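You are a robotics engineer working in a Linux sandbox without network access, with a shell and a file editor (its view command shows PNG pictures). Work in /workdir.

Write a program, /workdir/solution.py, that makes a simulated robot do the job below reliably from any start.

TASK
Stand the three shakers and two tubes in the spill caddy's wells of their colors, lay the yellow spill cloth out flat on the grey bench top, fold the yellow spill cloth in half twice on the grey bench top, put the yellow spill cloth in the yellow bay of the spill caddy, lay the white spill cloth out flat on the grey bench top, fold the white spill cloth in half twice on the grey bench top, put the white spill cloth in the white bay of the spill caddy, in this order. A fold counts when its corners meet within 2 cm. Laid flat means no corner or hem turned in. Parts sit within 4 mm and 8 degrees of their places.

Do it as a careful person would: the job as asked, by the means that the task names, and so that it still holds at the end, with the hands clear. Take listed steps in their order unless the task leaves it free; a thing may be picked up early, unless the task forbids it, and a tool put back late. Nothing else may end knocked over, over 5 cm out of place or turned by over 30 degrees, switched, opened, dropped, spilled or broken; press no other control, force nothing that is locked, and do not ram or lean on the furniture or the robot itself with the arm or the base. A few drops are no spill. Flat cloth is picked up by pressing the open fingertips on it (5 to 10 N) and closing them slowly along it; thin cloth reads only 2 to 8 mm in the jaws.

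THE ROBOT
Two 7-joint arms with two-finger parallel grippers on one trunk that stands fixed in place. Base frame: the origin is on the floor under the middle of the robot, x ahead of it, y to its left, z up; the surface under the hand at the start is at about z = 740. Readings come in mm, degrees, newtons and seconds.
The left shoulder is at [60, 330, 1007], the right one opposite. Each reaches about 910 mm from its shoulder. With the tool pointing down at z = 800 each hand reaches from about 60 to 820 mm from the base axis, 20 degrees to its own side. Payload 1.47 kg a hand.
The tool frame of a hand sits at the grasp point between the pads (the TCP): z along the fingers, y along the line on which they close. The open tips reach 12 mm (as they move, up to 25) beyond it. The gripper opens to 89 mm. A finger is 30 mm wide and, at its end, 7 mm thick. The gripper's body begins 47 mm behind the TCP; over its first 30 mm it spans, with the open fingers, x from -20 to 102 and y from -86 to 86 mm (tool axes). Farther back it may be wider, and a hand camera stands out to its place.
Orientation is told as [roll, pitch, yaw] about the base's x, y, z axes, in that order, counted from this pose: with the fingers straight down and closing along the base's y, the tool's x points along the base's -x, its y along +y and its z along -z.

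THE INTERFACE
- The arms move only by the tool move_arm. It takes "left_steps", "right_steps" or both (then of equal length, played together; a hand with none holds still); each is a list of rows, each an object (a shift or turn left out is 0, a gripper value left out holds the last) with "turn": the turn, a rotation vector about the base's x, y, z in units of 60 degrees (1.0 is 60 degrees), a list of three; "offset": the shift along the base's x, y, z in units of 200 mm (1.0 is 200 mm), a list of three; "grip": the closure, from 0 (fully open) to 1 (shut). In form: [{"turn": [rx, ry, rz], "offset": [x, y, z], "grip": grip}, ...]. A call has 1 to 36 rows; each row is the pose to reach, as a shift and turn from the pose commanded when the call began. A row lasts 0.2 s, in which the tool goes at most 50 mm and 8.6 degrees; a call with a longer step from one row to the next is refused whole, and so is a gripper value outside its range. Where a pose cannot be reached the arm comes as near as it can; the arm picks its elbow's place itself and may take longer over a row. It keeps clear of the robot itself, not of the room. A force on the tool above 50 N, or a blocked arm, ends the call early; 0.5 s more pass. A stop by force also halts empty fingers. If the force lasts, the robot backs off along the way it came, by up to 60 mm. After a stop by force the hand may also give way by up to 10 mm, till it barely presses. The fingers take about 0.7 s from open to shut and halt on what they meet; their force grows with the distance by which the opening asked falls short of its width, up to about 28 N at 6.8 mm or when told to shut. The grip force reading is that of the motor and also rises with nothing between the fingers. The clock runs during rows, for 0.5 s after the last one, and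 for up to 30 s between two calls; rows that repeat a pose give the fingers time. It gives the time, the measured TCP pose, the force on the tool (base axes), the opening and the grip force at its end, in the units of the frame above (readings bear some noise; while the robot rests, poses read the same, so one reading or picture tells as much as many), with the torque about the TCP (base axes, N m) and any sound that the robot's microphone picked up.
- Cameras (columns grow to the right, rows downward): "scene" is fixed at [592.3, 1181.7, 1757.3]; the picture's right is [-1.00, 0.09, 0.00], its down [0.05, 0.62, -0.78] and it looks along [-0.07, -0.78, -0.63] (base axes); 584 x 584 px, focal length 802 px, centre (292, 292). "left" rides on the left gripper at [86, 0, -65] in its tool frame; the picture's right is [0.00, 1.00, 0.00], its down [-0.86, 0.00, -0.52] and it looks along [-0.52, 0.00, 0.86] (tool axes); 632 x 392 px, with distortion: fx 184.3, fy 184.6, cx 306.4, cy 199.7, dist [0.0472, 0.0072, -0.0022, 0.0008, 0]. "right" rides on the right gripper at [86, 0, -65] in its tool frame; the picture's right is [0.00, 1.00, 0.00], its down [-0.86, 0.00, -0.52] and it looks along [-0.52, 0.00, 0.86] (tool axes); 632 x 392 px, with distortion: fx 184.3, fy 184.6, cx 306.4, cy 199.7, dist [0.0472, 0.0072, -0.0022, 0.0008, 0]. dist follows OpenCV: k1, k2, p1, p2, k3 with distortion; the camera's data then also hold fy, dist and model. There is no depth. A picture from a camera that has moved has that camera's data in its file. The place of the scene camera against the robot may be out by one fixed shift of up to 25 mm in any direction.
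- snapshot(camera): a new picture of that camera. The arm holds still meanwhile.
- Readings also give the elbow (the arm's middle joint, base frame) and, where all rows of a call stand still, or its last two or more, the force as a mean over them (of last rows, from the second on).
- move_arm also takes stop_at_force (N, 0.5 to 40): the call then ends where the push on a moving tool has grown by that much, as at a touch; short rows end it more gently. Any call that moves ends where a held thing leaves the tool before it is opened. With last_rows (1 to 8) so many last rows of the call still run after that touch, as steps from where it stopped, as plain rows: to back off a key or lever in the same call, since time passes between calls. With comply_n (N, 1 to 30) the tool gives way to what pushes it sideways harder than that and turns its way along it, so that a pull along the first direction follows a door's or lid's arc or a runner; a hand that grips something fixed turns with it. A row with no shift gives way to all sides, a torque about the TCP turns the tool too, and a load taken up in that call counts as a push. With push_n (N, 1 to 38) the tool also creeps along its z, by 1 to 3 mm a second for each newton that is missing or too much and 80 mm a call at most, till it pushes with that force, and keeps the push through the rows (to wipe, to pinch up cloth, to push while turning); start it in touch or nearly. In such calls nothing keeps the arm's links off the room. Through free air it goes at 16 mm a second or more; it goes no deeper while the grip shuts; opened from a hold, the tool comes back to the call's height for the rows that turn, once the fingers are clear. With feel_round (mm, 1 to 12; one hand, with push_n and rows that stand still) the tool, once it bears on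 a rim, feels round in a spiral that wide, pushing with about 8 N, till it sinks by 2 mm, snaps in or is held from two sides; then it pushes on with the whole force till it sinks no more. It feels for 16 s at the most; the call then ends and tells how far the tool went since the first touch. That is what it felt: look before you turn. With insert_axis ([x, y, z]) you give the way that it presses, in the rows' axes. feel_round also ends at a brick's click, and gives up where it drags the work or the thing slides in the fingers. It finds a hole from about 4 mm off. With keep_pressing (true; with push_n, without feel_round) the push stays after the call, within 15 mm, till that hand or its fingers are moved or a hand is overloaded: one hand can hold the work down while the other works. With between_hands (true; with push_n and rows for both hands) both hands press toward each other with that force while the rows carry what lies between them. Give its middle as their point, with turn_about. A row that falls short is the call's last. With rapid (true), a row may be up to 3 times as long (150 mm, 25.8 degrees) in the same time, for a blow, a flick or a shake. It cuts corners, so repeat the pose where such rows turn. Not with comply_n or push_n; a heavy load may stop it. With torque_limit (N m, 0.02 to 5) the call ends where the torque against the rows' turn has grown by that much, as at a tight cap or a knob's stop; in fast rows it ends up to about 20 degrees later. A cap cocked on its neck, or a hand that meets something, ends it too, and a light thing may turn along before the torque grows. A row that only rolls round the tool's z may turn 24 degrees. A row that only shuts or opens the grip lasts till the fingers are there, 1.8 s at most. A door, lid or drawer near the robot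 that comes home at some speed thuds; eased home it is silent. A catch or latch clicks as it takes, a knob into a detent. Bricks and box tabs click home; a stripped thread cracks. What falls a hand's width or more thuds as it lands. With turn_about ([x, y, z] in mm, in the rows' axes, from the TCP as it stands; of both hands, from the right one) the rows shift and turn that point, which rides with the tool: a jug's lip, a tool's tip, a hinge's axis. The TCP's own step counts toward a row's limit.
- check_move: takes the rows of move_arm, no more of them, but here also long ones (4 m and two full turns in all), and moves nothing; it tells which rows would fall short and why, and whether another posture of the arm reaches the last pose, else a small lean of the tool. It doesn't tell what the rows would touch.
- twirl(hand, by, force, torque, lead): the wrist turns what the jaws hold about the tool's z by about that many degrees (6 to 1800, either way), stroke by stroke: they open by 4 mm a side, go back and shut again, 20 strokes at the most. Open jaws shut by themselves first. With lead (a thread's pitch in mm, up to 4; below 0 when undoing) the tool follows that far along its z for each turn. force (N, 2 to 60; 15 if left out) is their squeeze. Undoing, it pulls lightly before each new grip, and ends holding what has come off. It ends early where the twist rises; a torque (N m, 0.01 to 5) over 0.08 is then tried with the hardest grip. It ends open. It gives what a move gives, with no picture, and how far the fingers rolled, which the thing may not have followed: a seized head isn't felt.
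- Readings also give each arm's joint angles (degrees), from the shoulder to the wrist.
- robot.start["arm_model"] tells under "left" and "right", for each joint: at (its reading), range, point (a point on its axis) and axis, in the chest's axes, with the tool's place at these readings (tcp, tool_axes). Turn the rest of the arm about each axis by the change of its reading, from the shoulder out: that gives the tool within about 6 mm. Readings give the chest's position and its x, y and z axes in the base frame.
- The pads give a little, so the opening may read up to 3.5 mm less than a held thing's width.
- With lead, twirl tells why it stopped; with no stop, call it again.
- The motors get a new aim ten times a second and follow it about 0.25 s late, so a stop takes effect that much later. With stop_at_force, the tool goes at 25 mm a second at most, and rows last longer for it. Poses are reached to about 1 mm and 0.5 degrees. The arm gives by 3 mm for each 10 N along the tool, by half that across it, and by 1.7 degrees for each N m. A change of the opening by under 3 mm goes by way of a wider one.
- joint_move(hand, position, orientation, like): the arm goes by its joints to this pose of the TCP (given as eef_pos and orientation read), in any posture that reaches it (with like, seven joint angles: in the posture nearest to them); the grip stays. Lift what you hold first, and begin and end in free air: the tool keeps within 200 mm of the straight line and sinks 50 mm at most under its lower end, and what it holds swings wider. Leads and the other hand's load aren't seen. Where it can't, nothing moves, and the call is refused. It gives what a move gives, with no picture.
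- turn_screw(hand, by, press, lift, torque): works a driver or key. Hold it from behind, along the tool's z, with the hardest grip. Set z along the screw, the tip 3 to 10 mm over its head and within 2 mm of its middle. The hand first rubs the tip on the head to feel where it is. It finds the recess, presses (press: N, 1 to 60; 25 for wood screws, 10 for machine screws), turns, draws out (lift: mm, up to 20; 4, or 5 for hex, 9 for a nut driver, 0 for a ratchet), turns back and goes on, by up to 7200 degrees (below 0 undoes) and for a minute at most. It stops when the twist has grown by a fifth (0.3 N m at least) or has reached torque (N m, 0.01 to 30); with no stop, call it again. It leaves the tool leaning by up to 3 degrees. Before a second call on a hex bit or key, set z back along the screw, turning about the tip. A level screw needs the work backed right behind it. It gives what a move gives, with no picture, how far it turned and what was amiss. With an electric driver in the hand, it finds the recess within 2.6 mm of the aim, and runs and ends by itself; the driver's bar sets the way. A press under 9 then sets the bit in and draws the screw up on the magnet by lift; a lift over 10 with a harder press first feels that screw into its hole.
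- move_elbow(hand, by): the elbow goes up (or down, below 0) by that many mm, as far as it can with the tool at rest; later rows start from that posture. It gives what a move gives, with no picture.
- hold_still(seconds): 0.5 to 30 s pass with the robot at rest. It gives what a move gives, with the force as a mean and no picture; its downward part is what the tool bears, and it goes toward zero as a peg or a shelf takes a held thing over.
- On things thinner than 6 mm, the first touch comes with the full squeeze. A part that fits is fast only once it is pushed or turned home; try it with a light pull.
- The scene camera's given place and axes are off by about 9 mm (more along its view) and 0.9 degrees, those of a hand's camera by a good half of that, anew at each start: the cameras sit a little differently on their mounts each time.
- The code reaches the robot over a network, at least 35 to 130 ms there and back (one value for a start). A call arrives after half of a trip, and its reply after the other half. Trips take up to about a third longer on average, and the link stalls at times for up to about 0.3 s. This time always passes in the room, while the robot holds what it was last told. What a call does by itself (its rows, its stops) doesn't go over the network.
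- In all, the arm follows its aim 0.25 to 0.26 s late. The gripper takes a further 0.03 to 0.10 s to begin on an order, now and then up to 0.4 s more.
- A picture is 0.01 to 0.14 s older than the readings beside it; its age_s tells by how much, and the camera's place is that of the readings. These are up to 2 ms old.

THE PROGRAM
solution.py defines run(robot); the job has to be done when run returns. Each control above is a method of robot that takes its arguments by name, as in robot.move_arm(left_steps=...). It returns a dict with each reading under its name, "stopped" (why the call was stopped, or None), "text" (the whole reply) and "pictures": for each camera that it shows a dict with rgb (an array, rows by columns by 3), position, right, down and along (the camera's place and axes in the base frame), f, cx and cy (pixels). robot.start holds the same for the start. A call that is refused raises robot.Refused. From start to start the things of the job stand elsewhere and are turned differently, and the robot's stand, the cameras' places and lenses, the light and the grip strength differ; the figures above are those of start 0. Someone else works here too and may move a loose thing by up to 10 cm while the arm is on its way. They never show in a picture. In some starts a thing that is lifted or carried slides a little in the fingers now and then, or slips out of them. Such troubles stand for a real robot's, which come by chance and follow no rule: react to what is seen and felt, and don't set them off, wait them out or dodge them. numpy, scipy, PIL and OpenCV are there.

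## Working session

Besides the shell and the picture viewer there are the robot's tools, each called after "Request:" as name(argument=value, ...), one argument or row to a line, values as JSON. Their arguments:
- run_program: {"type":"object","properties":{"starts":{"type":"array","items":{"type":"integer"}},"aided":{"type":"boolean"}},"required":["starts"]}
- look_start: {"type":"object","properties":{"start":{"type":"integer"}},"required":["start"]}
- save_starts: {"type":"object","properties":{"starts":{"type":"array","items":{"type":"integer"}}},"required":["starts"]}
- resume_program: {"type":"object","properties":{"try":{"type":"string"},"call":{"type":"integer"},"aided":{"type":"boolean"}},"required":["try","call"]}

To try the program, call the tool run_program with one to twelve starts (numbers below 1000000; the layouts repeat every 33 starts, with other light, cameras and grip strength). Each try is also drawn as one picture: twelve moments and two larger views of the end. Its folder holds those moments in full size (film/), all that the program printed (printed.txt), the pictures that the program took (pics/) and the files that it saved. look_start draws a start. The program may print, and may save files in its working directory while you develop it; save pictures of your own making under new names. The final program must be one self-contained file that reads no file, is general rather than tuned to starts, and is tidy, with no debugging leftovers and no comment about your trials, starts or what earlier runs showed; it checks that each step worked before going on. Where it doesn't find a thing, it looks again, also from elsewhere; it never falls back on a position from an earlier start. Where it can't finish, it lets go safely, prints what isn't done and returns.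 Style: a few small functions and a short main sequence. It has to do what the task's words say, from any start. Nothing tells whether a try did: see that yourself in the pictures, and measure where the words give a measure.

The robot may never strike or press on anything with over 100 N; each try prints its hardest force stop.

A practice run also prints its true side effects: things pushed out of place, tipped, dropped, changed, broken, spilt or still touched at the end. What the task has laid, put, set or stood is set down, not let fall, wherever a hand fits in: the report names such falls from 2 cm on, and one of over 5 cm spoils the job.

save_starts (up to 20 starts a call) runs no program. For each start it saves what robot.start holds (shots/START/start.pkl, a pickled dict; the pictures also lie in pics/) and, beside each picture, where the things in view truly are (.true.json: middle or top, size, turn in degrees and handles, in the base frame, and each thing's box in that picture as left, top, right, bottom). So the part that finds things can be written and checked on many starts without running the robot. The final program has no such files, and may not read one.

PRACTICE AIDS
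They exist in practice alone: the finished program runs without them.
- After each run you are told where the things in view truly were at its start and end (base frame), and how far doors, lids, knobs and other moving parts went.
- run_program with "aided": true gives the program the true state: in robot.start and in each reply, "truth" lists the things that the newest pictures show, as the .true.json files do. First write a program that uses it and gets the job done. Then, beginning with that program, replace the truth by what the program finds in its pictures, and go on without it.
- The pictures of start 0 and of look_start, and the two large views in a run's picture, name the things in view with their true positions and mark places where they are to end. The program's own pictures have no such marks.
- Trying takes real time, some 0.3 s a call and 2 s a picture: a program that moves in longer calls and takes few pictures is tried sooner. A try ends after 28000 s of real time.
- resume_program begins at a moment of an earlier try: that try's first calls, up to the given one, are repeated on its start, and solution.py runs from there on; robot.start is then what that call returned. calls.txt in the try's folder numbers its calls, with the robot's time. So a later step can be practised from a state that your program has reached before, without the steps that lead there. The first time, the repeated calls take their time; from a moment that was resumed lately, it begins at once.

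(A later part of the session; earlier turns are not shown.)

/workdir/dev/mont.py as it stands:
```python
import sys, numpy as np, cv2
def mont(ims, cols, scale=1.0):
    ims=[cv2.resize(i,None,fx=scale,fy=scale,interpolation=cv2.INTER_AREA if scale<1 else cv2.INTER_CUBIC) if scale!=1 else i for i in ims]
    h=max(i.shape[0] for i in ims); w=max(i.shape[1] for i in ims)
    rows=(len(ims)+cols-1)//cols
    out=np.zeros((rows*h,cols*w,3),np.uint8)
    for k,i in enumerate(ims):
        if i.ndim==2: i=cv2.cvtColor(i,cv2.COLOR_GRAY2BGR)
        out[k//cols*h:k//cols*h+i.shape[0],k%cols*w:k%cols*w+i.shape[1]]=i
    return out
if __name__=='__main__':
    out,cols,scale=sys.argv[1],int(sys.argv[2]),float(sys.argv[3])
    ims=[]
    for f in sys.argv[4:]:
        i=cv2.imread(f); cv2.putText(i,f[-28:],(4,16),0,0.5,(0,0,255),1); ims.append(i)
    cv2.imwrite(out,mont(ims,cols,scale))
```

```bash
cd /workdir; cat dev/sim/cl.py | head -140; cat dev/sim/e4.py
```

```text
"""my own toy cloth (mm, s): PBD stretch, explicit shear/bend, V-T and E-E contacts with friction, idealised grips"""
import os; os.environ['OMP_NUM_THREADS']=os.environ['OPENBLAS_NUM_THREADS']='1'
import numpy as np, cv2, copy
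from scipy import sparse
from scipy.spatial import cKDTree
G=9810.
dot=lambda a,b:np.einsum('...i,...i->...',a,b)
nrm=lambda a:np.sqrt(dot(a,a))
class Cloth:
    def __init__(s,N=13,Lb=15.,shear=1.,mu=.5,mut=.7,T=2.2,dt=1/500,drag=4.,seed=0):
        s.N=N; s.h=250/(N-1); s.mu,s.mut,s.T,s.dt,s.drag=mu,mut,T,dt,drag; s.rng=np.random.default_rng(seed)
        s.kb=G*Lb**3/s.h**2; s.ks=shear*G*250   # per unit mass
        u=np.linspace(-125,125,N); s.M=np.stack(np.meshgrid(u,u,indexing='ij'),-1).reshape(-1,2)
        s.X=np.c_[s.M,np.full(N*N,T/2)]; s.V=np.zeros_like(s.X); I=np.arange(N*N).reshape(N,N); tri=[]
        for i in range(N-1):
            for j in range(N-1):
                a,b,c,d=I[i,j],I[i+1,j],I[i+1,j+1],I[i,j+1]
                tri+=[(a,b,c),(a,c,d)] if (i+j)%2 else [(a,b,d),(b,c,d)]
        s.tri=np.array(tri); s.edge=np.unique(np.sort(np.r_[s.tri[:,:2],s.tri[:,1:],s.tri[:,::2]],1),axis=0)
        s.okvt=~(s.tri[None]==np.arange(N*N)[:,None,None]).any(-1); s.okee=~(s.edge[:,None,:,None]==s.edge[None,:,None,:]).any((-1,-2))
        s.grips={}; s.k=0; s.film=[]; s.corner=[I[0,0],I[0,-1],I[-1,-1],I[-1,0]]; s.ids=np.zeros(0,int); s.f=np.zeros((0,3)); s.ft=np.zeros((N*N,3)); s.boxes=[]; s.old=[]; s.muf=1.0
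        fr=np.array([0,.25,.5,.75]); e=s.edge; s.sidx=np.repeat(np.c_[e,e],4,0); t=np.tile(fr+.125,len(e)); s.sw=np.c_[1-t,t,0*t,0*t]; s.sidx=np.r_[s.sidx,np.repeat(np.arange(N*N)[:,None],4,1)]; s.sw=np.r_[s.sw,np.tile([1.,0,0,0],(N*N,1))]
    def weights(s,uv):
        uv=np.atleast_2d(uv); f=np.clip((uv+125)/s.h,0,s.N-1-1e-6); i=f.astype(int); r=f-i; W=np.zeros((len(uv),s.N**2))
        for a in (0,1):
            for b in (0,1): W[np.arange(len(uv)),(i[:,0]+a)*s.N+i[:,1]+b]=abs(1-a-r[:,0])*abs(1-b-r[:,1])
        return W
    def detect(s):
        X=s.X; R=s.T+1.2+min(5,2*4*s.dt*nrm(s.V).max()); P=X[s.tri]
        m=cKDTree(X).sparse_distance_matrix(cKDTree(P.mean(1)),s.h*.76+R/2,output_type='ndarray'); v,t=m['i'],m['j']; k=s.okvt[v,t]; v,t=v[k],t[k]
        a=P[t,0]; e1=P[t,1]-a; e2=P[t,2]-a; q=X[v]-a; d11,d12,d22,q1,q2=dot(e1,e1),dot(e1,e2),dot(e2,e2),dot(q,e1),dot(q,e2); D=d11*d22-d12**2+1e-9
        b1=(d22*q1-d12*q2)/D; b2=(d11*q2-d12*q1)/D; n=q-b1[:,None]*e1-b2[:,None]*e2; k=(b1>-.03)&(b2>-.03)&(b1+b2<1.03)&(dot(n,n)<R*R)
        ids=[v[k]*len(s.tri)+t[k]]; idx=[np.c_[v[k],s.tri[t[k]]]]; w=[np.c_[np.ones(k.sum()),b1[k]+b2[k]-1,-b1[k],-b2[k]]]; ns=[n[k]]
        E=X[s.edge]; p=cKDTree(E.mean(1)).query_pairs(s.h*1.05,output_type='ndarray'); p=p[s.okee[p[:,0],p[:,1]]]; a,b=E[p[:,0]],E[p[:,1]]
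        e1=a[:,1]-a[:,0]; e2=b[:,1]-b[:,0]; r=a[:,0]-b[:,0]; A,B,C,D,F=dot(e1,e1),dot(e1,e2),dot(e2,e2),dot(e1,r),dot(e2,r)
        u=np.clip((B*F-C*D+.5e-3*A*C)/(A*C*1.001-B*B),0,1); z=np.clip((B*u+F)/C,0,1); u=np.clip((B*z-D)/A,0,1); n=r+u[:,None]*e1-z[:,None]*e2
        k=(dot(n,n)<R*R)&(u>.02)&(u<.98)&(z>.02)&(z<.98)
        idx.append(np.c_[s.edge[p[k,0]],s.edge[p[k,1]]]); w.append(np.c_[1-u[k],u[k],z[k]-1,-z[k]]); ns.append(n[k])
        ids.append(10**6+p[k,0]*len(s.edge)+p[k,1]); s.ne=0; mus=[np.full(sum(map(len,ids)),s.mu)]; ext=[np.zeros((len(mus[0]),3))]; own=[np.full(len(mus[0]),-1)]; th=[np.full(len(mus[0]),s.T)]
        for j,(c,Rm,half) in enumerate(s.boxes):
            S=(X[s.sidx]*s.sw[...,None]).sum(1); q=(S-c)@Rm; cl=np.clip(q,-half,half); d=q-cl; ins=(d==0).all(1)
            if ins.any():
                ax=np.argmax(abs(q[ins])-half,1); r=np.flatnonzero(ins); cl[r,ax]=np.sign(q[r,ax])*half[ax]; d[r,ax]=np.sign(q[r,ax])
            k=np.flatnonzero(dot(d,d)<R*R); ids.append(10**7*(j+1)+k); idx.append(s.sidx[k]); w.append(s.sw[k]); ns.append(d[k]@Rm.T); ext.append(cl[k]); own.append(np.full(len(k),j)); mus.append(np.full(len(k),s.muf)); th.append(np.full(len(k),s.T/2))
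        idx,w,n,ids,s.mus,s.ext,s.own,s.th=map(np.concatenate,(idx,w,ns,ids,mus,ext,own,th)); s.n=n/(nrm(n)[:,None]+1e-9)
        f=np.zeros((len(ids),3)); _,a,b=np.intersect1d(ids,s.ids,return_indices=True); f[a]=s.f[b]; s.f,s.ids=f,ids
        s.A=sparse.csr_matrix((w.ravel(),idx.ravel(),np.arange(0,w.size+1,4)),shape=(len(w),len(X))); s.At=s.A.T.tocsr(); s.Aabs=abs(s.A); s.Atabs=abs(s.At)
    def forces(s):
        N,h=s.N,s.h; X=s.X.reshape(N,N,3); F=np.zeros_like(X); F[...,2]=-G
        for Y,H in ((X,F),(X.transpose(1,0,2),F.transpose(1,0,2))):
            e=Y[1:]-Y[:-1]; e/=nrm(e)[...,None]; c=np.clip(dot(e[1:],e[:-1]),-.995,.999999); k=(s.kb/h*np.arccos(c)/np.sqrt(1-c*c))[...,None]; c=c[...,None]
            g1=k*(e[1:]-c*e[:-1]); g2=k*(e[:-1]-c*e[1:]); H[:-2]-=g1; H[1:-1]+=g1-g2; H[2:]+=g2
        a,b,c,d=X[:-1,:-1],X[1:,:-1],X[1:,1:],X[:-1,1:]; t=(a-b+c-d)*(2*s.kb/h**2); p,q=c-a,d-b; g=((dot(p,p)-dot(q,q))/(4*h*h)*s.ks/(2*h*h))[...,None]
        F[:-1,:-1]+=g*p-t; F[1:,1:]-=g*p+t; F[1:,:-1]+=t-g*q; F[:-1,1:]+=t+g*q
        return F.reshape(-1,3)
    def step(s):
        if s.k%4==0: s.detect()
        s.k+=1; N,dt=s.N,s.dt; V=s.V.reshape(N,N,3); L=np.zeros_like(V); d=V[1:]-V[:-1]; L[1:]-=d; L[:-1]+=d; d=V[:,1:]-V[:,:-1]; L[:,1:]-=d; L[:,:-1]+=d
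        X0=s.X; X=X0+dt*((s.V+.02*L.reshape(-1,3))*(1-s.drag*dt)+dt*s.forces()); Y=X.reshape(N,N,3)
        has=s.A.shape[0]>0; s.ft*=.98; X+=s.ft
        if has:
            s.f*=.98; X+=s.At@s.f; r0=s.A@X0; mv=np.zeros_like(r0); e0=np.zeros_like(r0)
            for j,((c,Rm,_),(c0,R0,_)) in enumerate(zip(s.boxes,s.old if len(s.old)==len(s.boxes) else s.boxes)):
                k=s.own==j; e0[k]=c0+s.ext[k]@R0.T; mv[k]=c+s.ext[k]@Rm.T-e0[k]
            g=dot(r0-e0,s.n)-s.th; want=r0+mv-np.where(g>0,g,np.maximum(.15*g,-.1))[:,None]*s.n; cnt=(s.Aabs@(s.Atabs@(g<.6))+s.Aabs@np.ones(len(X))*(g>=.6))[:,None]
        s.old=list(s.boxes); g0=X0[:,2]-s.T/2; low=np.c_[X0[:,:2],X0[:,2]-np.where(g0>0,g0,.3*g0)]
        for it in range(3):
            for W,Pi,goal in s.grips.values(): X+=Pi@(goal-W@X)
            if it<2:
              for Z in (Y,Y.transpose(1,0,2)):
                for o in (it,1-it):
                    a,b=Z[o:-1:2],Z[o+1::2]; e=b-a; e*=(.5-.5*s.h/nrm(e))[...,None]; a+=e; b-=e
            if has:
                f=s.f-(s.A@X-want)/cnt; fn=dot(f,s.n); t=f-fn[:,None]*s.n; fn=np.clip(fn,0,1.0); f=fn[:,None]*s.n+t*np.minimum(1,s.mus*fn/(nrm(t)+1e-12))[:,None]; X+=s.At@(f-s.f); s.f=f
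            f=s.ft-(X-low); f[:,2]=np.maximum(f[:,2],0); f[:,:2]*=np.minimum(1,s.mut*f[:,2]/(nrm(f[:,:2])+1e-12))[:,None]; X+=f-s.ft; s.ft=f
        s.V=(X-X0)/dt; s.X=X
    def grab(s,name,uv):
        W=s.weights(uv); s.grips[name]=[W,W.T@np.linalg.inv(W@W.T+.03*np.eye(len(W))),W@s.X]
    def goal(s,name): return s.grips[name][2].copy()
    def run(s,secs,f=None):
        n=int(secs/s.dt)
        for i in range(n):
            if f:
                for k,g in f((i+1)/n).items(): s.grips[k][2]=g
            s.step()
    def carry(s,ways,speed=120):
        """ways: name -> list of (translation, rotvec deg) from now, about the grip's centre"""
        from scipy.spatial.transform import Rotation as R
        g={k:s.goal(k) for k in ways}; w={k:np.array([np.zeros(6)]+[np.r_[p,np.zeros(6-len(p))] for p in v]) for k,v in ways.items()}
        d=np.max([nrm(np.diff(v[:,:3],axis=0))+.7*nrm(np.diff(v[:,3:],axis=0)) for v in w.values()],0); t=np.r_[0,np.cumsum(d+1e-6)]; n=int(t[-1]/speed/s.dt)+1; P={}
        for k,v in w.items():
            p=np.stack([np.interp(np.linspace(0,t[-1],n+1)[1:],t,v[:,j]) for j in range(6)],1); c=g[k].mean(0)
            P[k]=c+p[:,None,:3]+np.einsum('nij,kj->nki',R.from_rotvec(p[:,3:],degrees=True).as_matrix(),g[k]-c)
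        for i in range(n):
            for k in P: s.grips[k][2]=P[k][i]
            s.step()
    def under(s,xy,layers=None):
        """material points over that place, from the top down"""
        P=s.X[s.tri]; a=P[:,0,:2]; e1=P[:,1,:2]-a; e2=P[:,2,:2]-a; q=np.array(xy)-a; cr=lambda u,v:u[:,0]*v[:,1]-u[:,1]*v[:,0]; D=cr(e1,e2)+1e-9; b=np.c_[cr(q,e2)/D,cr(e1,q)/D]; b=np.c_[1-b.sum(1),b]; k=(b>=0).all(1)
        z=dot(b[k],P[k,:,2]); return np.einsum('ki,kij->kj',b[k],s.M[s.tri[k]])[np.argsort(-z)][:layers]
    def corners(s): return s.X[s.corner]
    def spread(s): c=s.corners(); return nrm(c[:,None]-c[None]).max()
    def shot(s,tag='',az=50,el=35,scale=1.15,size=(260,200),centre=None):
        a,e=np.radians([az,el]); r=np.array([-np.sin(a),np.cos(a),0]); f=np.array([np.cos(a)*np.cos(e),np.sin(a)*np.cos(e),np.sin(e)]); u=np.cross(f,r)
        X=s.X-(s.X.min(0)+s.X.max(0))/2; px=np.c_[X@r,-X@u]*scale+np.array(size)/2; im=np.full((size[1],size[0],3),200,'u1'); P=s.X[s.tri]; n=np.cross(P[:,1]-P[:,0],P[:,2]-P[:,0]); n/=nrm(n)[:,None]
        for t in np.argsort(P.mean(1)@f+3*P.mean(1)[:,2]*(el>5)):
            sh=.45+.55*abs(n[t]@np.array([.3,.3,.9])); cv2.fillConvexPoly(im,(px[s.tri[t]]*8).astype('i4'),[int(sh*c) for c in ((60,210,240) if n[t]@f>0 else (240,190,120))],cv2.LINE_8,3)
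        I=np.arange(s.N**2).reshape(s.N,s.N)
        for l in (I[0],I[-1],I[:,0],I[:,-1]): cv2.polylines(im,[(px[l]*8).astype('i4')],False,(40,40,40),1,cv2.LINE_AA,3)
        for c,col in zip(s.corner,((0,0,255),(0,160,0),(255,0,0),(255,0,255))): cv2.circle(im,tuple(px[c].astype(int).tolist()),2,col,-1)
        cv2.putText(im,tag,(2,12),0,.4,(0,0,0),1); s.film.append(im)
def save(films,cols,name='a'):
    import sys; sys.path.insert(0,'/workdir/dev'); from mont import mont; cv2.imwrite(f'/workdir/dev/view/{name}.png',mont(films,cols))
def pleat(c,name,spots,across,w=50,layers=1,gapw=None):
    """ideal pleat pinch at several spots; `across` = closing direction"""
    across=np.array(across,float); along=np.array([-across[1],across[0]]); names=[]
    for i,xy in enumerate(spots):
        for sg in (-1,1):
            uv=np.concatenate([c.under(np.array(xy)+sg*across*(w/2+1)+k*along,layers) for k in (-12,0,12)]); c.grab((i,sg),uv)
        c.V[nrm(c.X[:,:2]-xy)<w/2,2]+=250
    g={k:c.goal(k) for k in c.grips}; gapw=gapw or c.T*layers+3
    def f(t):
        out={}
        for k,v in g.items():
            p=v.copy(); p[:,:2]-=k[1]*across*(w/2+1-gapw/2)*t; z=v[:,2]-v[:,2].min(); p[:,:2]+=k[1]*across*((-z+z.mean())*t*(layers>1)*0)[:,None]; out[k]=p
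        if t<.3:
            for xy in spots: c.V[nrm(c.X[:,:2]-xy)<w/3,2]+=2*G*c.dt
        return out
    c.run(.5,f)
    for i in range(len(spots)):
        a,b=c.grips.pop((i,-1)),c.grips.pop((i,1)); W=np.r_[a[0],b[0]]; c.grips[f'{name}{i}']=[W,W.T@np.linalg.inv(W@W.T+.03*np.eye(len(W))),np.r_[a[2],b[2]]]
def fold1(c,off=4):
    pleat(c,'h',[(off,-91),(off,91)],(1,0))
    way=[(0,0,123),(-15,0,13+92-12),(-128,0,13+92-28),(-200,0,27),(-230,0,11)]
    c.carry({k:way for k in c.grips},150); c.grips.clear(); c.run(.6)
    c.X[:,:2]-=(c.X[:,:2].min(0)+c.X[:,:2].max(0))/2
from st import *
from multiprocessing import Pool
import pickle,itertools
def job(a):
    c=Cloth(**a); fold1(c,2); k=c.corners(); out=[f'{list(a.values())} h1 {c.X[:,2].max():.0f} short {k[2,0]-k[1,0]:.0f}']
    d=copy.deepcopy(c); rimfold(d,**REAL); out.append(rep(d)); d=copy.deepcopy(c); midline(d); out.append(rep(d))
    return out
for o in Pool(2).imap(job,[dict(N=13,Lb=Lb,shear=sh,mu=mu,mut=mut) for Lb in (17,22,27) for sh in (.6,1.5,4) for mu,mut in ((.4,.3),(.9,.4),(.9,.8))]): print(*o,sep=' | ')
```

```bash
cd /workdir; ls runs/019_start140 | grep s_ | tr '\n' ' '; python3 - <<'E'
import cv2,glob,numpy as np
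fs=sorted(glob.glob('runs/019_start1*/s_*_side.png'))+sorted(glob.glob('runs/019_start1*/s_*strip*.png'))
print(len(fs), set(cv2.imread(f).shape for f in fs))
fs=fs[:40:4]+fs[-24::4]
ims=[cv2.resize(cv2.imread(f)[::-1,::-1],(520,168),interpolation=cv2.INTER_CUBIC) for f in fs][:15]
cv2.imwrite('dev/view/a.png',np.vstack([np.hstack(ims[i:i+3]) for i in range(0,15,3)]))
E
ls runs/019_start140/pics runs/019_start140/film 2>/dev/null | head
```

```text
s_00_strip.png s_01_front.png s_02_ownclamp.png s_03_ownhang.png s_04_pack.png s_05_side.png s_06_front.png s_07_ownclamp.png s_08_ownhang.png s_09_pack.png s_10_side.png s_11_pack.png s_12_side.png s_13_front.png s_14_ownclamp.png s_15_ownhang.png s_16_pack.png s_17_side.png s_18_strip.png 67 {(84, 260, 3)}
```

View /workdir/dev/view/a.png

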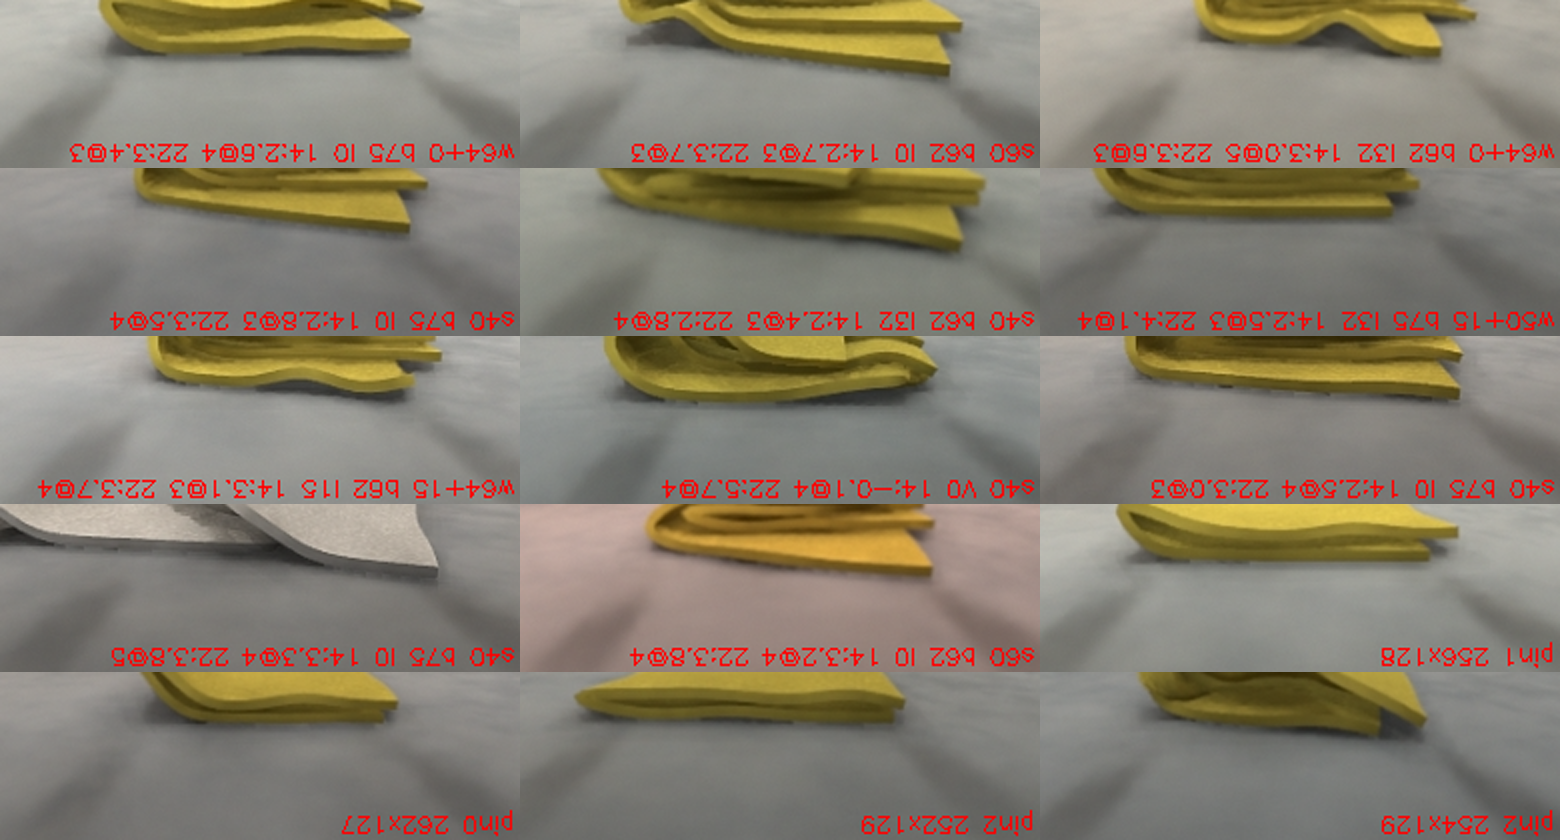

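```bash
cd /workdir; cat dev/lg.sh; grep -n -E "SEE|PINCH|taut|Trouble|TEXT|BOTTLES" runs/019_start145/log.txt | cut -c1-170 | tail -32; tail -45 runs/019_start145/log.txt | grep -v TEXT | cut -c1-170 | head -34
```

```text
#!/bin/sh
# lg.sh run from to : compact log
sed -n "${2:-1},${3:-9999}p" /workdir/runs/$1/log.txt | sed -E 's/ J\[[^]]*\]//g; s/ E\[[^]]*\]//g; s/ rt=[0-9]+//; s/array//g; s/^ +//; s/, /,/g' | cut -c1-${4:-200}
113:BOTTLES DONE
118:SEE 0 yellow first 1 [724.1 325.9] side 151.8 box 195.6 191.7 [(94, 0.6), (49, 7.3), (172, 7.9), (90, 0.8)]
123:PINCH 50.0 7 [4.2]
130:SEE 1 yellow slide 1 [422.3  44. ] side 169.6 box 250.8 194.8 [(130, 2.8), (94, 0.6), (62, 4.3), (116, 1.9), (96, 0.6)]
135:   TEXT stopped in row 4 (left hand): the force on the tool changed by as much as was asked; the commanded pose now lies on the row's line, as far along as the tool g
137:PINCH 50.0 6 [18.3, 0.1]
142:PINCH 64.0 9 [18.3, 8.9]
145:   TEXT stopped in row 3 (right hand): the force on the tool changed by as much as was asked; the commanded pose now lies on the row's line, as far along as the tool 
146:taut 188.05646217257177 181.50010335914553 [ 0.8 -0.8 -0.2] [0.2 1.9 0.2] [1. 0.] {'left': array([493.2, 125. , 767.7,  68.2,  -0. ,  -0. ]), 'right': array([ 427.4, 
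156:SEE 2 yellow lay 2 [562.6  45.4] side 158.2 box 248.1 173.3 [(129, 2.6), (83, 1.1), (71, 1.1), (75, 2.1), (97, 0.6)]
160:   TEXT stopped in row 4 (left hand): the force on the tool changed by as much as was asked; the commanded pose now lies on the row's line, as far along as the tool g
162:PINCH 50.0 6 [9.0, 6.8]
165:   TEXT stopped in row 3 (left hand): the force on the tool changed by as much as was asked; the commanded pose now lies on the row's line, as far along as the tool g
166:taut 175.3489150561806 167.40627079341456 [-1.  -2.7 -0.7] [0.6 2.6 0.5] [-1.  0.] {'left': array([603.5, 153.7, 768.5,  -0.3,  -2.9,  -3.4]), 'right': array([488.7, 
171:   TEXT right hand out of reach, approached as far as the arm can: row 1
174:   TEXT left hand out of reach, approached as far as the arm can: row 1
177:SEE 3 yellow lay 1 [367.2  66.1] side 184.1 box 240.9 202.5 [(135, 3.4), (83, 1.1), (97, 0.6), (106, 1.1), (40, 5.9)]
182:   TEXT stopped in row 4 (left hand): the force on the tool changed by as much as was asked; the commanded pose now lies on the row's line, as far along as the tool g
184:PINCH 50.0 6 [0.0, 6.4]
188:   TEXT stopped in row 4 (left hand): the force on the tool changed by as much as was asked; the commanded pose now lies on the row's line, as far along as the tool g
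190:PINCH 64.0 9 [6.3, 6.3]
194:   TEXT right hand out of reach, approached as far as the arm can: row 1
195:taut 182.020326700866 218.11218022521103 [ 0.1 -0.9 -0.3] [ 0.3  0.6 -0.1] [1. 0.] {'left': array([331.5, 156. , 768. , -19.3,   0.9,  -1. ]), 'right': array([455.9, 
201:   TEXT left hand out of reach, approached as far as the arm can: row 1
207:SEE 4 yellow lay 2 [526.8  48.7] side 167.9 box 302.4 167.8 [(130, 2.6), (94, 0.6), (43, 6.8), (92, 0.3)]
213:PINCH 50.0 7 [6.5]
220:   TEXT left hand out of reach, approached as far as the arm can: row 1
225:   TEXT left hand out of reach, approached as far as the arm can: row 1
237:   TEXT left hand out of reach, approached as far as the arm can: row 1
239:SEE 5 yellow drag 1 [195.3 528.4] side 133.9 box 184.3 166.8 [(74, 0.9), (127, 2.4), (73, 3.4), (90, 0.1)]
250:    raise Trouble("the cloth is out of reach")
251:sol.Trouble: the cloth is out of reach
   #159 t=321.4 rt=666   R13 [402.6, -369.4, 1032.8] [-0.2, -0.1, 180.0] F[-0.5, 1.2, -1.1] w88.8 g0.1 J[-1, -26, -4, 131, -2, 75, -5] E[-21, -333, 1293]
   #160 t=324.6 rt=669   L13 [456.3, 41.2, 880.3] [-0.2, -0.1, -170.0] F[0.2, -1.1, 0.5] w50.2 g0.2 J[39, 10, -3, 120, 0, 50, 46] E[142, 267, 1286]
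   #161 t=326.2 rt=671   L5 [454.3, 40.3, 790.7] [-0.2, -0.1, -170.0] F[0.3, -0.6, 1.0] w50.2 g0.0 J[38, 20, -2, 124, 1, 37, 46] E[178, 240, 1266]
   #162 t=327.6 rt=673  {'stop_at_force': 5} L4 [455.0, 39.3, 768.6] [-0.2, -0.1, -170.0] F[-1.2, 0.5, 0.5] w50.2 g0.0 J[40, 23, -4, 124, 3, 34, 44] E[185, 234, 1258]
   #163 t=330.4 rt=679  {'push_n': 7} L6 [455.8, 37.5, 768.6] [0.4, 0.2, -170.3] F[-0.1, -0.5, 5.9] w6.5 g16.4 J[40, 23, -4, 124, 3, 33, 44] E[185, 234, 1258]
PINCH 50.0 7 [6.5]
   #164 t=335.1 rt=691   L21 [580.6, 56.9, 1085.1] [19.7, 0.1, -90.3] F[-0.1, 0.0, -1.1] w5.5 g27.7 J[40, 8, -9, 94, -10, 62, 124] E[133, 280, 1288]
   #165 t=339.1 rt=701   L17 [294.5, 55.2, 771.5] [0.3, -0.3, -89.8] F[2.3, -0.1, 6.3] w5.5 g27.7 J[48, 3, 2, 152, 0, 24, 140] E[104, 280, 1297]
   #166 t=341.2 rt=707   L1 [294.4, 55.0, 771.7] [0.6, -0.3, -89.9] F[0.2, -0.7, 0.3] w49.6 g0.1 J[48, 3, 2, 152, -1, 24, 141] E[105, 279, 1298]
   #167 t=343.1 rt=712   L7 [290.6, 56.3, 916.9] [-0.3, -0.2, -89.9] F[-0.7, 0.0, 0.2] w49.6 g0.1 J[46, -18, 3, 144, 2, 54, 138] E[30, 359, 1302]
   #168 t=346.5 rt=720   L14 [399.8, 368.0, 1027.6] [-0.3, 0.2, 179.9] F[0.6, -0.9, -0.2] w49.6 g0.0 J[48, -39, -41, 131, -25, 81, 18] E[-16, 464, 1259]
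   #169 t=347.7 rt=723 move_elbow {'hand': 'left', 'by': 150} L0 [400.2, 367.6, 1027.9] [-0.5, 0.1, -179.9] F[0.5, 0.2, 0.1] w49.6 g0.1 J[25, -30, -25, 132, -13, 76, 7] E
   #170 t=351.2 rt=730   R11 [388.3, 7.3, 1034.8] [-0.1, 13.9, -134.4] F[-0.3, -0.5, -0.3] w88.8 g0.0 J[22, -13, 22, 123, 6, 56, -5] E[33, -318, 1302]
   #171 snap pics/208_right.png
   #172 t=353.7 rt=737   L9 [377.4, 439.7, 1068.6] [-0.1, 13.8, -179.7] F[0.3, 1.0, -0.5] w88.9 g0.0 J[18, -46, -28, 137, -20, 72, 0] E[-100, 408, 1241] R9 [429.2, -272.4
   #173 t=354.8 rt=739 move_elbow {'hand': 'left', 'by': 150} L0 [377.4, 439.5, 1068.2] [-0.1, 13.7, -179.7] F[1.1, 0.1, 0.2] w88.9 g0.1 J[2, -42, -18, 138, -9, 69, -10] 
   #174 snap pics/211_left.png
   #175 snap pics/212_right.png
   #176 t=357.1 rt=746   L8 [570.5, 289.0, 1071.6] [-0.2, 39.8, 179.8] F[-0.5, 0.1, -0.4] w88.9 g0.0 J[7, -19, -2, 136, -9, 23, 12] E[17, 336, 1305] R8 [568.3, -91.7, 106
   #177 snap pics/214_left.png
   #178 snap pics/215_right.png
   #179 t=359.4 rt=754   L8 [350.7, 318.6, 1066.8] [0.0, 14.0, 179.9] F[0.3, -0.3, -0.6] w88.9 g0.0 J[8, -50, -3, 144, -4, 72, 6] E[-126, 359, 1237] R8 [380.2, 29.6, 1069
   #180 snap pics/217_left.png
   #181 snap pics/218_right.png
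   #182 t=364.1 rt=767   R11 [398.5, -372.4, 1029.1] [0.1, 0.1, 179.8] F[-0.1, -0.2, 0.8] w88.8 g0.1 J[-3, -27, -3, 132, -2, 75, -5] E[-25, -330, 1292]
   #183 t=366.3 rt=771   L8 [231.9, 490.9, 1033.0] [-0.2, 14.1, -137.5] F[-0.2, 0.7, 1.1] w88.9 g0.1 J[-18, -67, -15, 154, -18, 79, 19] E[-183, 266, 1167]
   #184 t=367.2 rt=774 move_elbow {'hand': 'left', 'by': 150} L0 [232.2, 490.9, 1033.0] [-0.2, 14.1, -137.6] F[-0.4, 0.0, -0.5] w88.9 g0.0 J[-24, -66, -11, 155, -14, 77, 
   #185 snap pics/223_left.png
SEE 5 yellow drag 1 [195.3 528.4] side 133.9 box 184.3 166.8 [(74, 0.9), (127, 2.4), (73, 3.4), (90, 0.1)]
Traceback (most recent call last):
  File "solution.py", line 50, in run
    while time.time()<END-500 and not cycle(rig,room,colour,n,ci): rise(rig)
                                      ~~~~~^^^^^^^^^^^^^^^^^^^^^^
  File "solution.py", line 15, in cycle
```

```bash
cd /workdir; cat dev/lab019.py; cat dev/off.py dev/t12.py | head -50; cat dev/build.sh; ls shots | wc -l; ls shots/0 shots/0/pics
```

```text
import sys; sys.path.insert(0,'/workdir/dev')
from sol import *
from dbg import *
from devx import *
END=1797934069
Y=np.array([0.,1.])
def spot(room): return np.array([room.zone[0]+10,np.clip(30,room.zone[1]-110,room.zone[1]+110)])
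def bench_way(room):
    m=spot(room); return pack_way(m+[-(P['below']-62),0],Y,62.5,BITE,0,0)
def direct(rig,room,pleat,iron):
    end=tips_at(spot(room)+[62-pleat,0],15,-90); way=laying_way(end,OUT,120-pleat,180)
    if rig.move({LEFT:raised(way[0],20)},step=25,settle=2) and rig.move({LEFT:way},step=16): unroll(rig,[LEFT],OUT,iron)
    else: release(rig,[LEFT])
def cycle(rig,room,colour,n,ci):
    o=flatten(rig,room,colour); print('FLAT')
    P['pin1']=(n+ci)%3; first_fold(rig,room,o); P['tag']='fold1'; room.cloths[colour]=np.array([room.low[0]+260,room.zone[1]]); o=see_cloth(rig,room,colour)
    m,_,L,W=o.box(); side(rig,m+[0,L/2],f"pin{P['pin1']} {L:.0f}x{W:.0f}",'strip')
    if not (240<L<266 and W<140): print('BADFOLD1'); return False
    P.update(w2=(50,64)[(n//3+ci)%2],f2=(7,9)[(n//3+ci)%2],tohem=(0,15)[(n//6)%2]); k=None
    for j in range(5):
        if time.time()>END: return True
        P['below']=(75,62)[(n+j//2)%2]; P['pin3'],P['lean3']=((0,15),(1,0),(0,32))[(n+j)%3 if j<4 else n%2]; span=(50,40,60)[(n//2+j)%3]
        P['tag']=tag=(f"w{P['w2']}+{P['tohem']}" if j==0 else f's{span}')+(f' V{n%2}' if j==2 else f" b{P['below']} l{P['lean3']}"); print('TRY',j,tag)
        travel(rig,LEFT,at_height(rig.aim[LEFT],max(930,rig.aim[LEFT][2])))
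        if not (lift_strip(rig,o) if j==0 else lift_loop(rig,k,span)): print('NOLIFT'); release(rig,[LEFT]); return False
        if j==2: direct(rig,room,span,n%2)
        elif not hand_over(rig):
            print('NOHAND'); P['no']=P.get('no',0)+1
            if P['no']>2: raise Trouble('no handover')
            if not holding(rig,[LEFT]): rise(rig); return False
            direct(rig,room,25,0)
        elif j<4: lay_pack(rig,bench_way(room),Y)
        else:
            plans=[(*p,f) for f in (90,-90) for p in bay_ways(room,colour,62.5,BITE,f)]; _,out,way,f=min(plans,key=lambda p:p[0]); loop=towards(way[-1][3])
            way=[p+[*(-loop*(P['below']-62)),0,0,0,0] for p in way]; print('bay',out,way[-1]); lay_pack(rig,way,out); rise(rig)
            c=bay_middle(room,colour); w=look_at(rig,RIGHT,c+40*(out-loop),970,0); im=np.clip(w.sample(Grid.around(c,105,.9).at(752))[0],0,255).astype('u1')[::-1,::-1,::-1].copy()
            cv2.circle(im,tuple(int(v) for v in ((105-62.5*(out-loop))/.9)[::-1]),2,(255,0,0),-1); cv2.putText(im,tag,(2,11),0,.4,(255,0,0),1); save(im,'bay'); return True
        room.cloths[colour]=spot(room); k=record(rig,room,colour,HOME,Y,tag)
        if max(k.size)>170: print('SPREAD'); return False
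def run(robot):
    np.set_printoptions(precision=1,suppress=True,linewidth=250)
    if time.time()>END: return
    s=Spy(robot); s.stop=END+200; rig=Rig(s); room=Room(); n=start_no()
    try:
        first_survey(rig,room)
        print('bench',room.low,room.high,'caddy',room.caddy,'mount',rig.mount[RIGHT])
        stock_bottles(rig,room); print('BOTTLES DONE')
        for ci,colour in enumerate(BAYS):
            choose_zone(room,colour); print('zone',room.zone); P['tag']='first'
            while time.time()<END-500 and not cycle(rig,room,colour,n,ci): rise(rig)
        print('DONE')
    except Exception: print(traceback.format_exc())
import sys,glob,json,cv2,pickle,os; sys.path.insert(0,'/workdir/dev')
from sol import *
from mont import mont
class Cams:
    def __init__(s): s.mount={h:np.zeros(6) for h in HANDS}; s.balance={h:np.ones(3) for h in HANDS}
def load(path,cams=None,opening=88.6):
    p=json.load(open(path[:-4]+'.json')); p={k:(np.array(v) if isinstance(v,list) else v) for k,v in p.items()}
    p['rgb']=cv2.imread(path)[...,::-1].copy(); h=path[:-4].split('_')[-1]; cams=cams or Cams()
    A=np.stack([p['right'],p['down'],p['along']],1)@np.array([[0,-.8558,-.5172],[1,0,0],[0,-.5172,.8558]]).T
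    lean=unit(A[:2,2])*math.degrees(math.acos(np.clip(-A[2,2],-1,1))); t=-heading(tool_axes(pose((0,0),0,0,lean)).T@A[:,0])
    v=View(p,cams.mount[h],cams.balance[h],np.array([*(p['position']-A@CAMERA_IN_TOOL),t,*lean]),opening); v.hand=h; v.path=path; return v
def views(run,cams=None,hand='[lr]'):
    cams=cams or Cams()
    return [load(f,cams) for f in sorted(glob.glob(f'/workdir/runs/{run}/pics/*_{hand}*t.png'))]
def truth(s):
    T={}
    for c in ('scene','left','right'):
        for t in json.load(open(f'/workdir/shots/{s%33}/pics/000_{c}.true.json'))['things']: T[t['name']]=t
    return T
def show(ims,cols,scale=1,name='a'): cv2.imwrite(f'/workdir/dev/view/{name}.png',mont([np.ascontiguousarray(i[...,::-1]) if i.ndim==3 else i for i in ims],cols,scale))
from off import *
np.set_printoptions(precision=0,suppress=True)
def room_of(s):
    T=truth(s); r=Room(); b=T['grey bench top']; r.low=np.array(b['top'][:2])-[395,596]; r.high=np.array(b['top'][:2])+[395,596]
    y,w=(np.array(T[c+' bay of the spill caddy']['top'][:2],float) for c in BAYS); u=-perp(unit(w-y)); r.caddy=np.array([*((y+w)/2+30*u),heading(u)]); r.seated=set(BOTTLES); return r
if __name__=='__main__':
  for s in range(33):
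    r=room_of(s); out=[]
    for c in BAYS:
        choose_zone(r,c); turns={LEFT:90,RIGHT:-90}
        sl=[min(way_slack(h,hem_way(r,turns,205,d)[h]) for h in HANDS) for d in (HOME,OUT)]
        xy=on_caddy(r.caddy,BAYS[c],0)[:2]; ob=r.obstacles(None); res=[]
        for k in range(4):
            for lean in (0,10,20,30,40):
                t=wrist_turn(RIGHT,xy,r.caddy[2]+90*k); p=pose(xy,782,t,lean*towards(bearing(RIGHT,xy)))
                if way_slack(RIGHT,[p,at_height(p,930)])>0: break
            res.append(f'{lean}/{r.clearance(p,60,ob):.0f}')
        out.append(f'z{r.zone[1]:4.0f} lay {sl[0]:.0f} {sl[1]:.0f} bay {xy} '+' '.join(res))
    print(s,' | '.join(out))
#!/bin/sh
cd /workdir; cat dev/parts/*.py > dev/sol.py
33
shots/0:
pics
start.pkl

shots/0/pics:
000_left.json
000_left.png
000_left.true.json
000_right.json
000_right.png
000_right.true.json
000_scene.json
000_scene.png
000_scene.true.json
```

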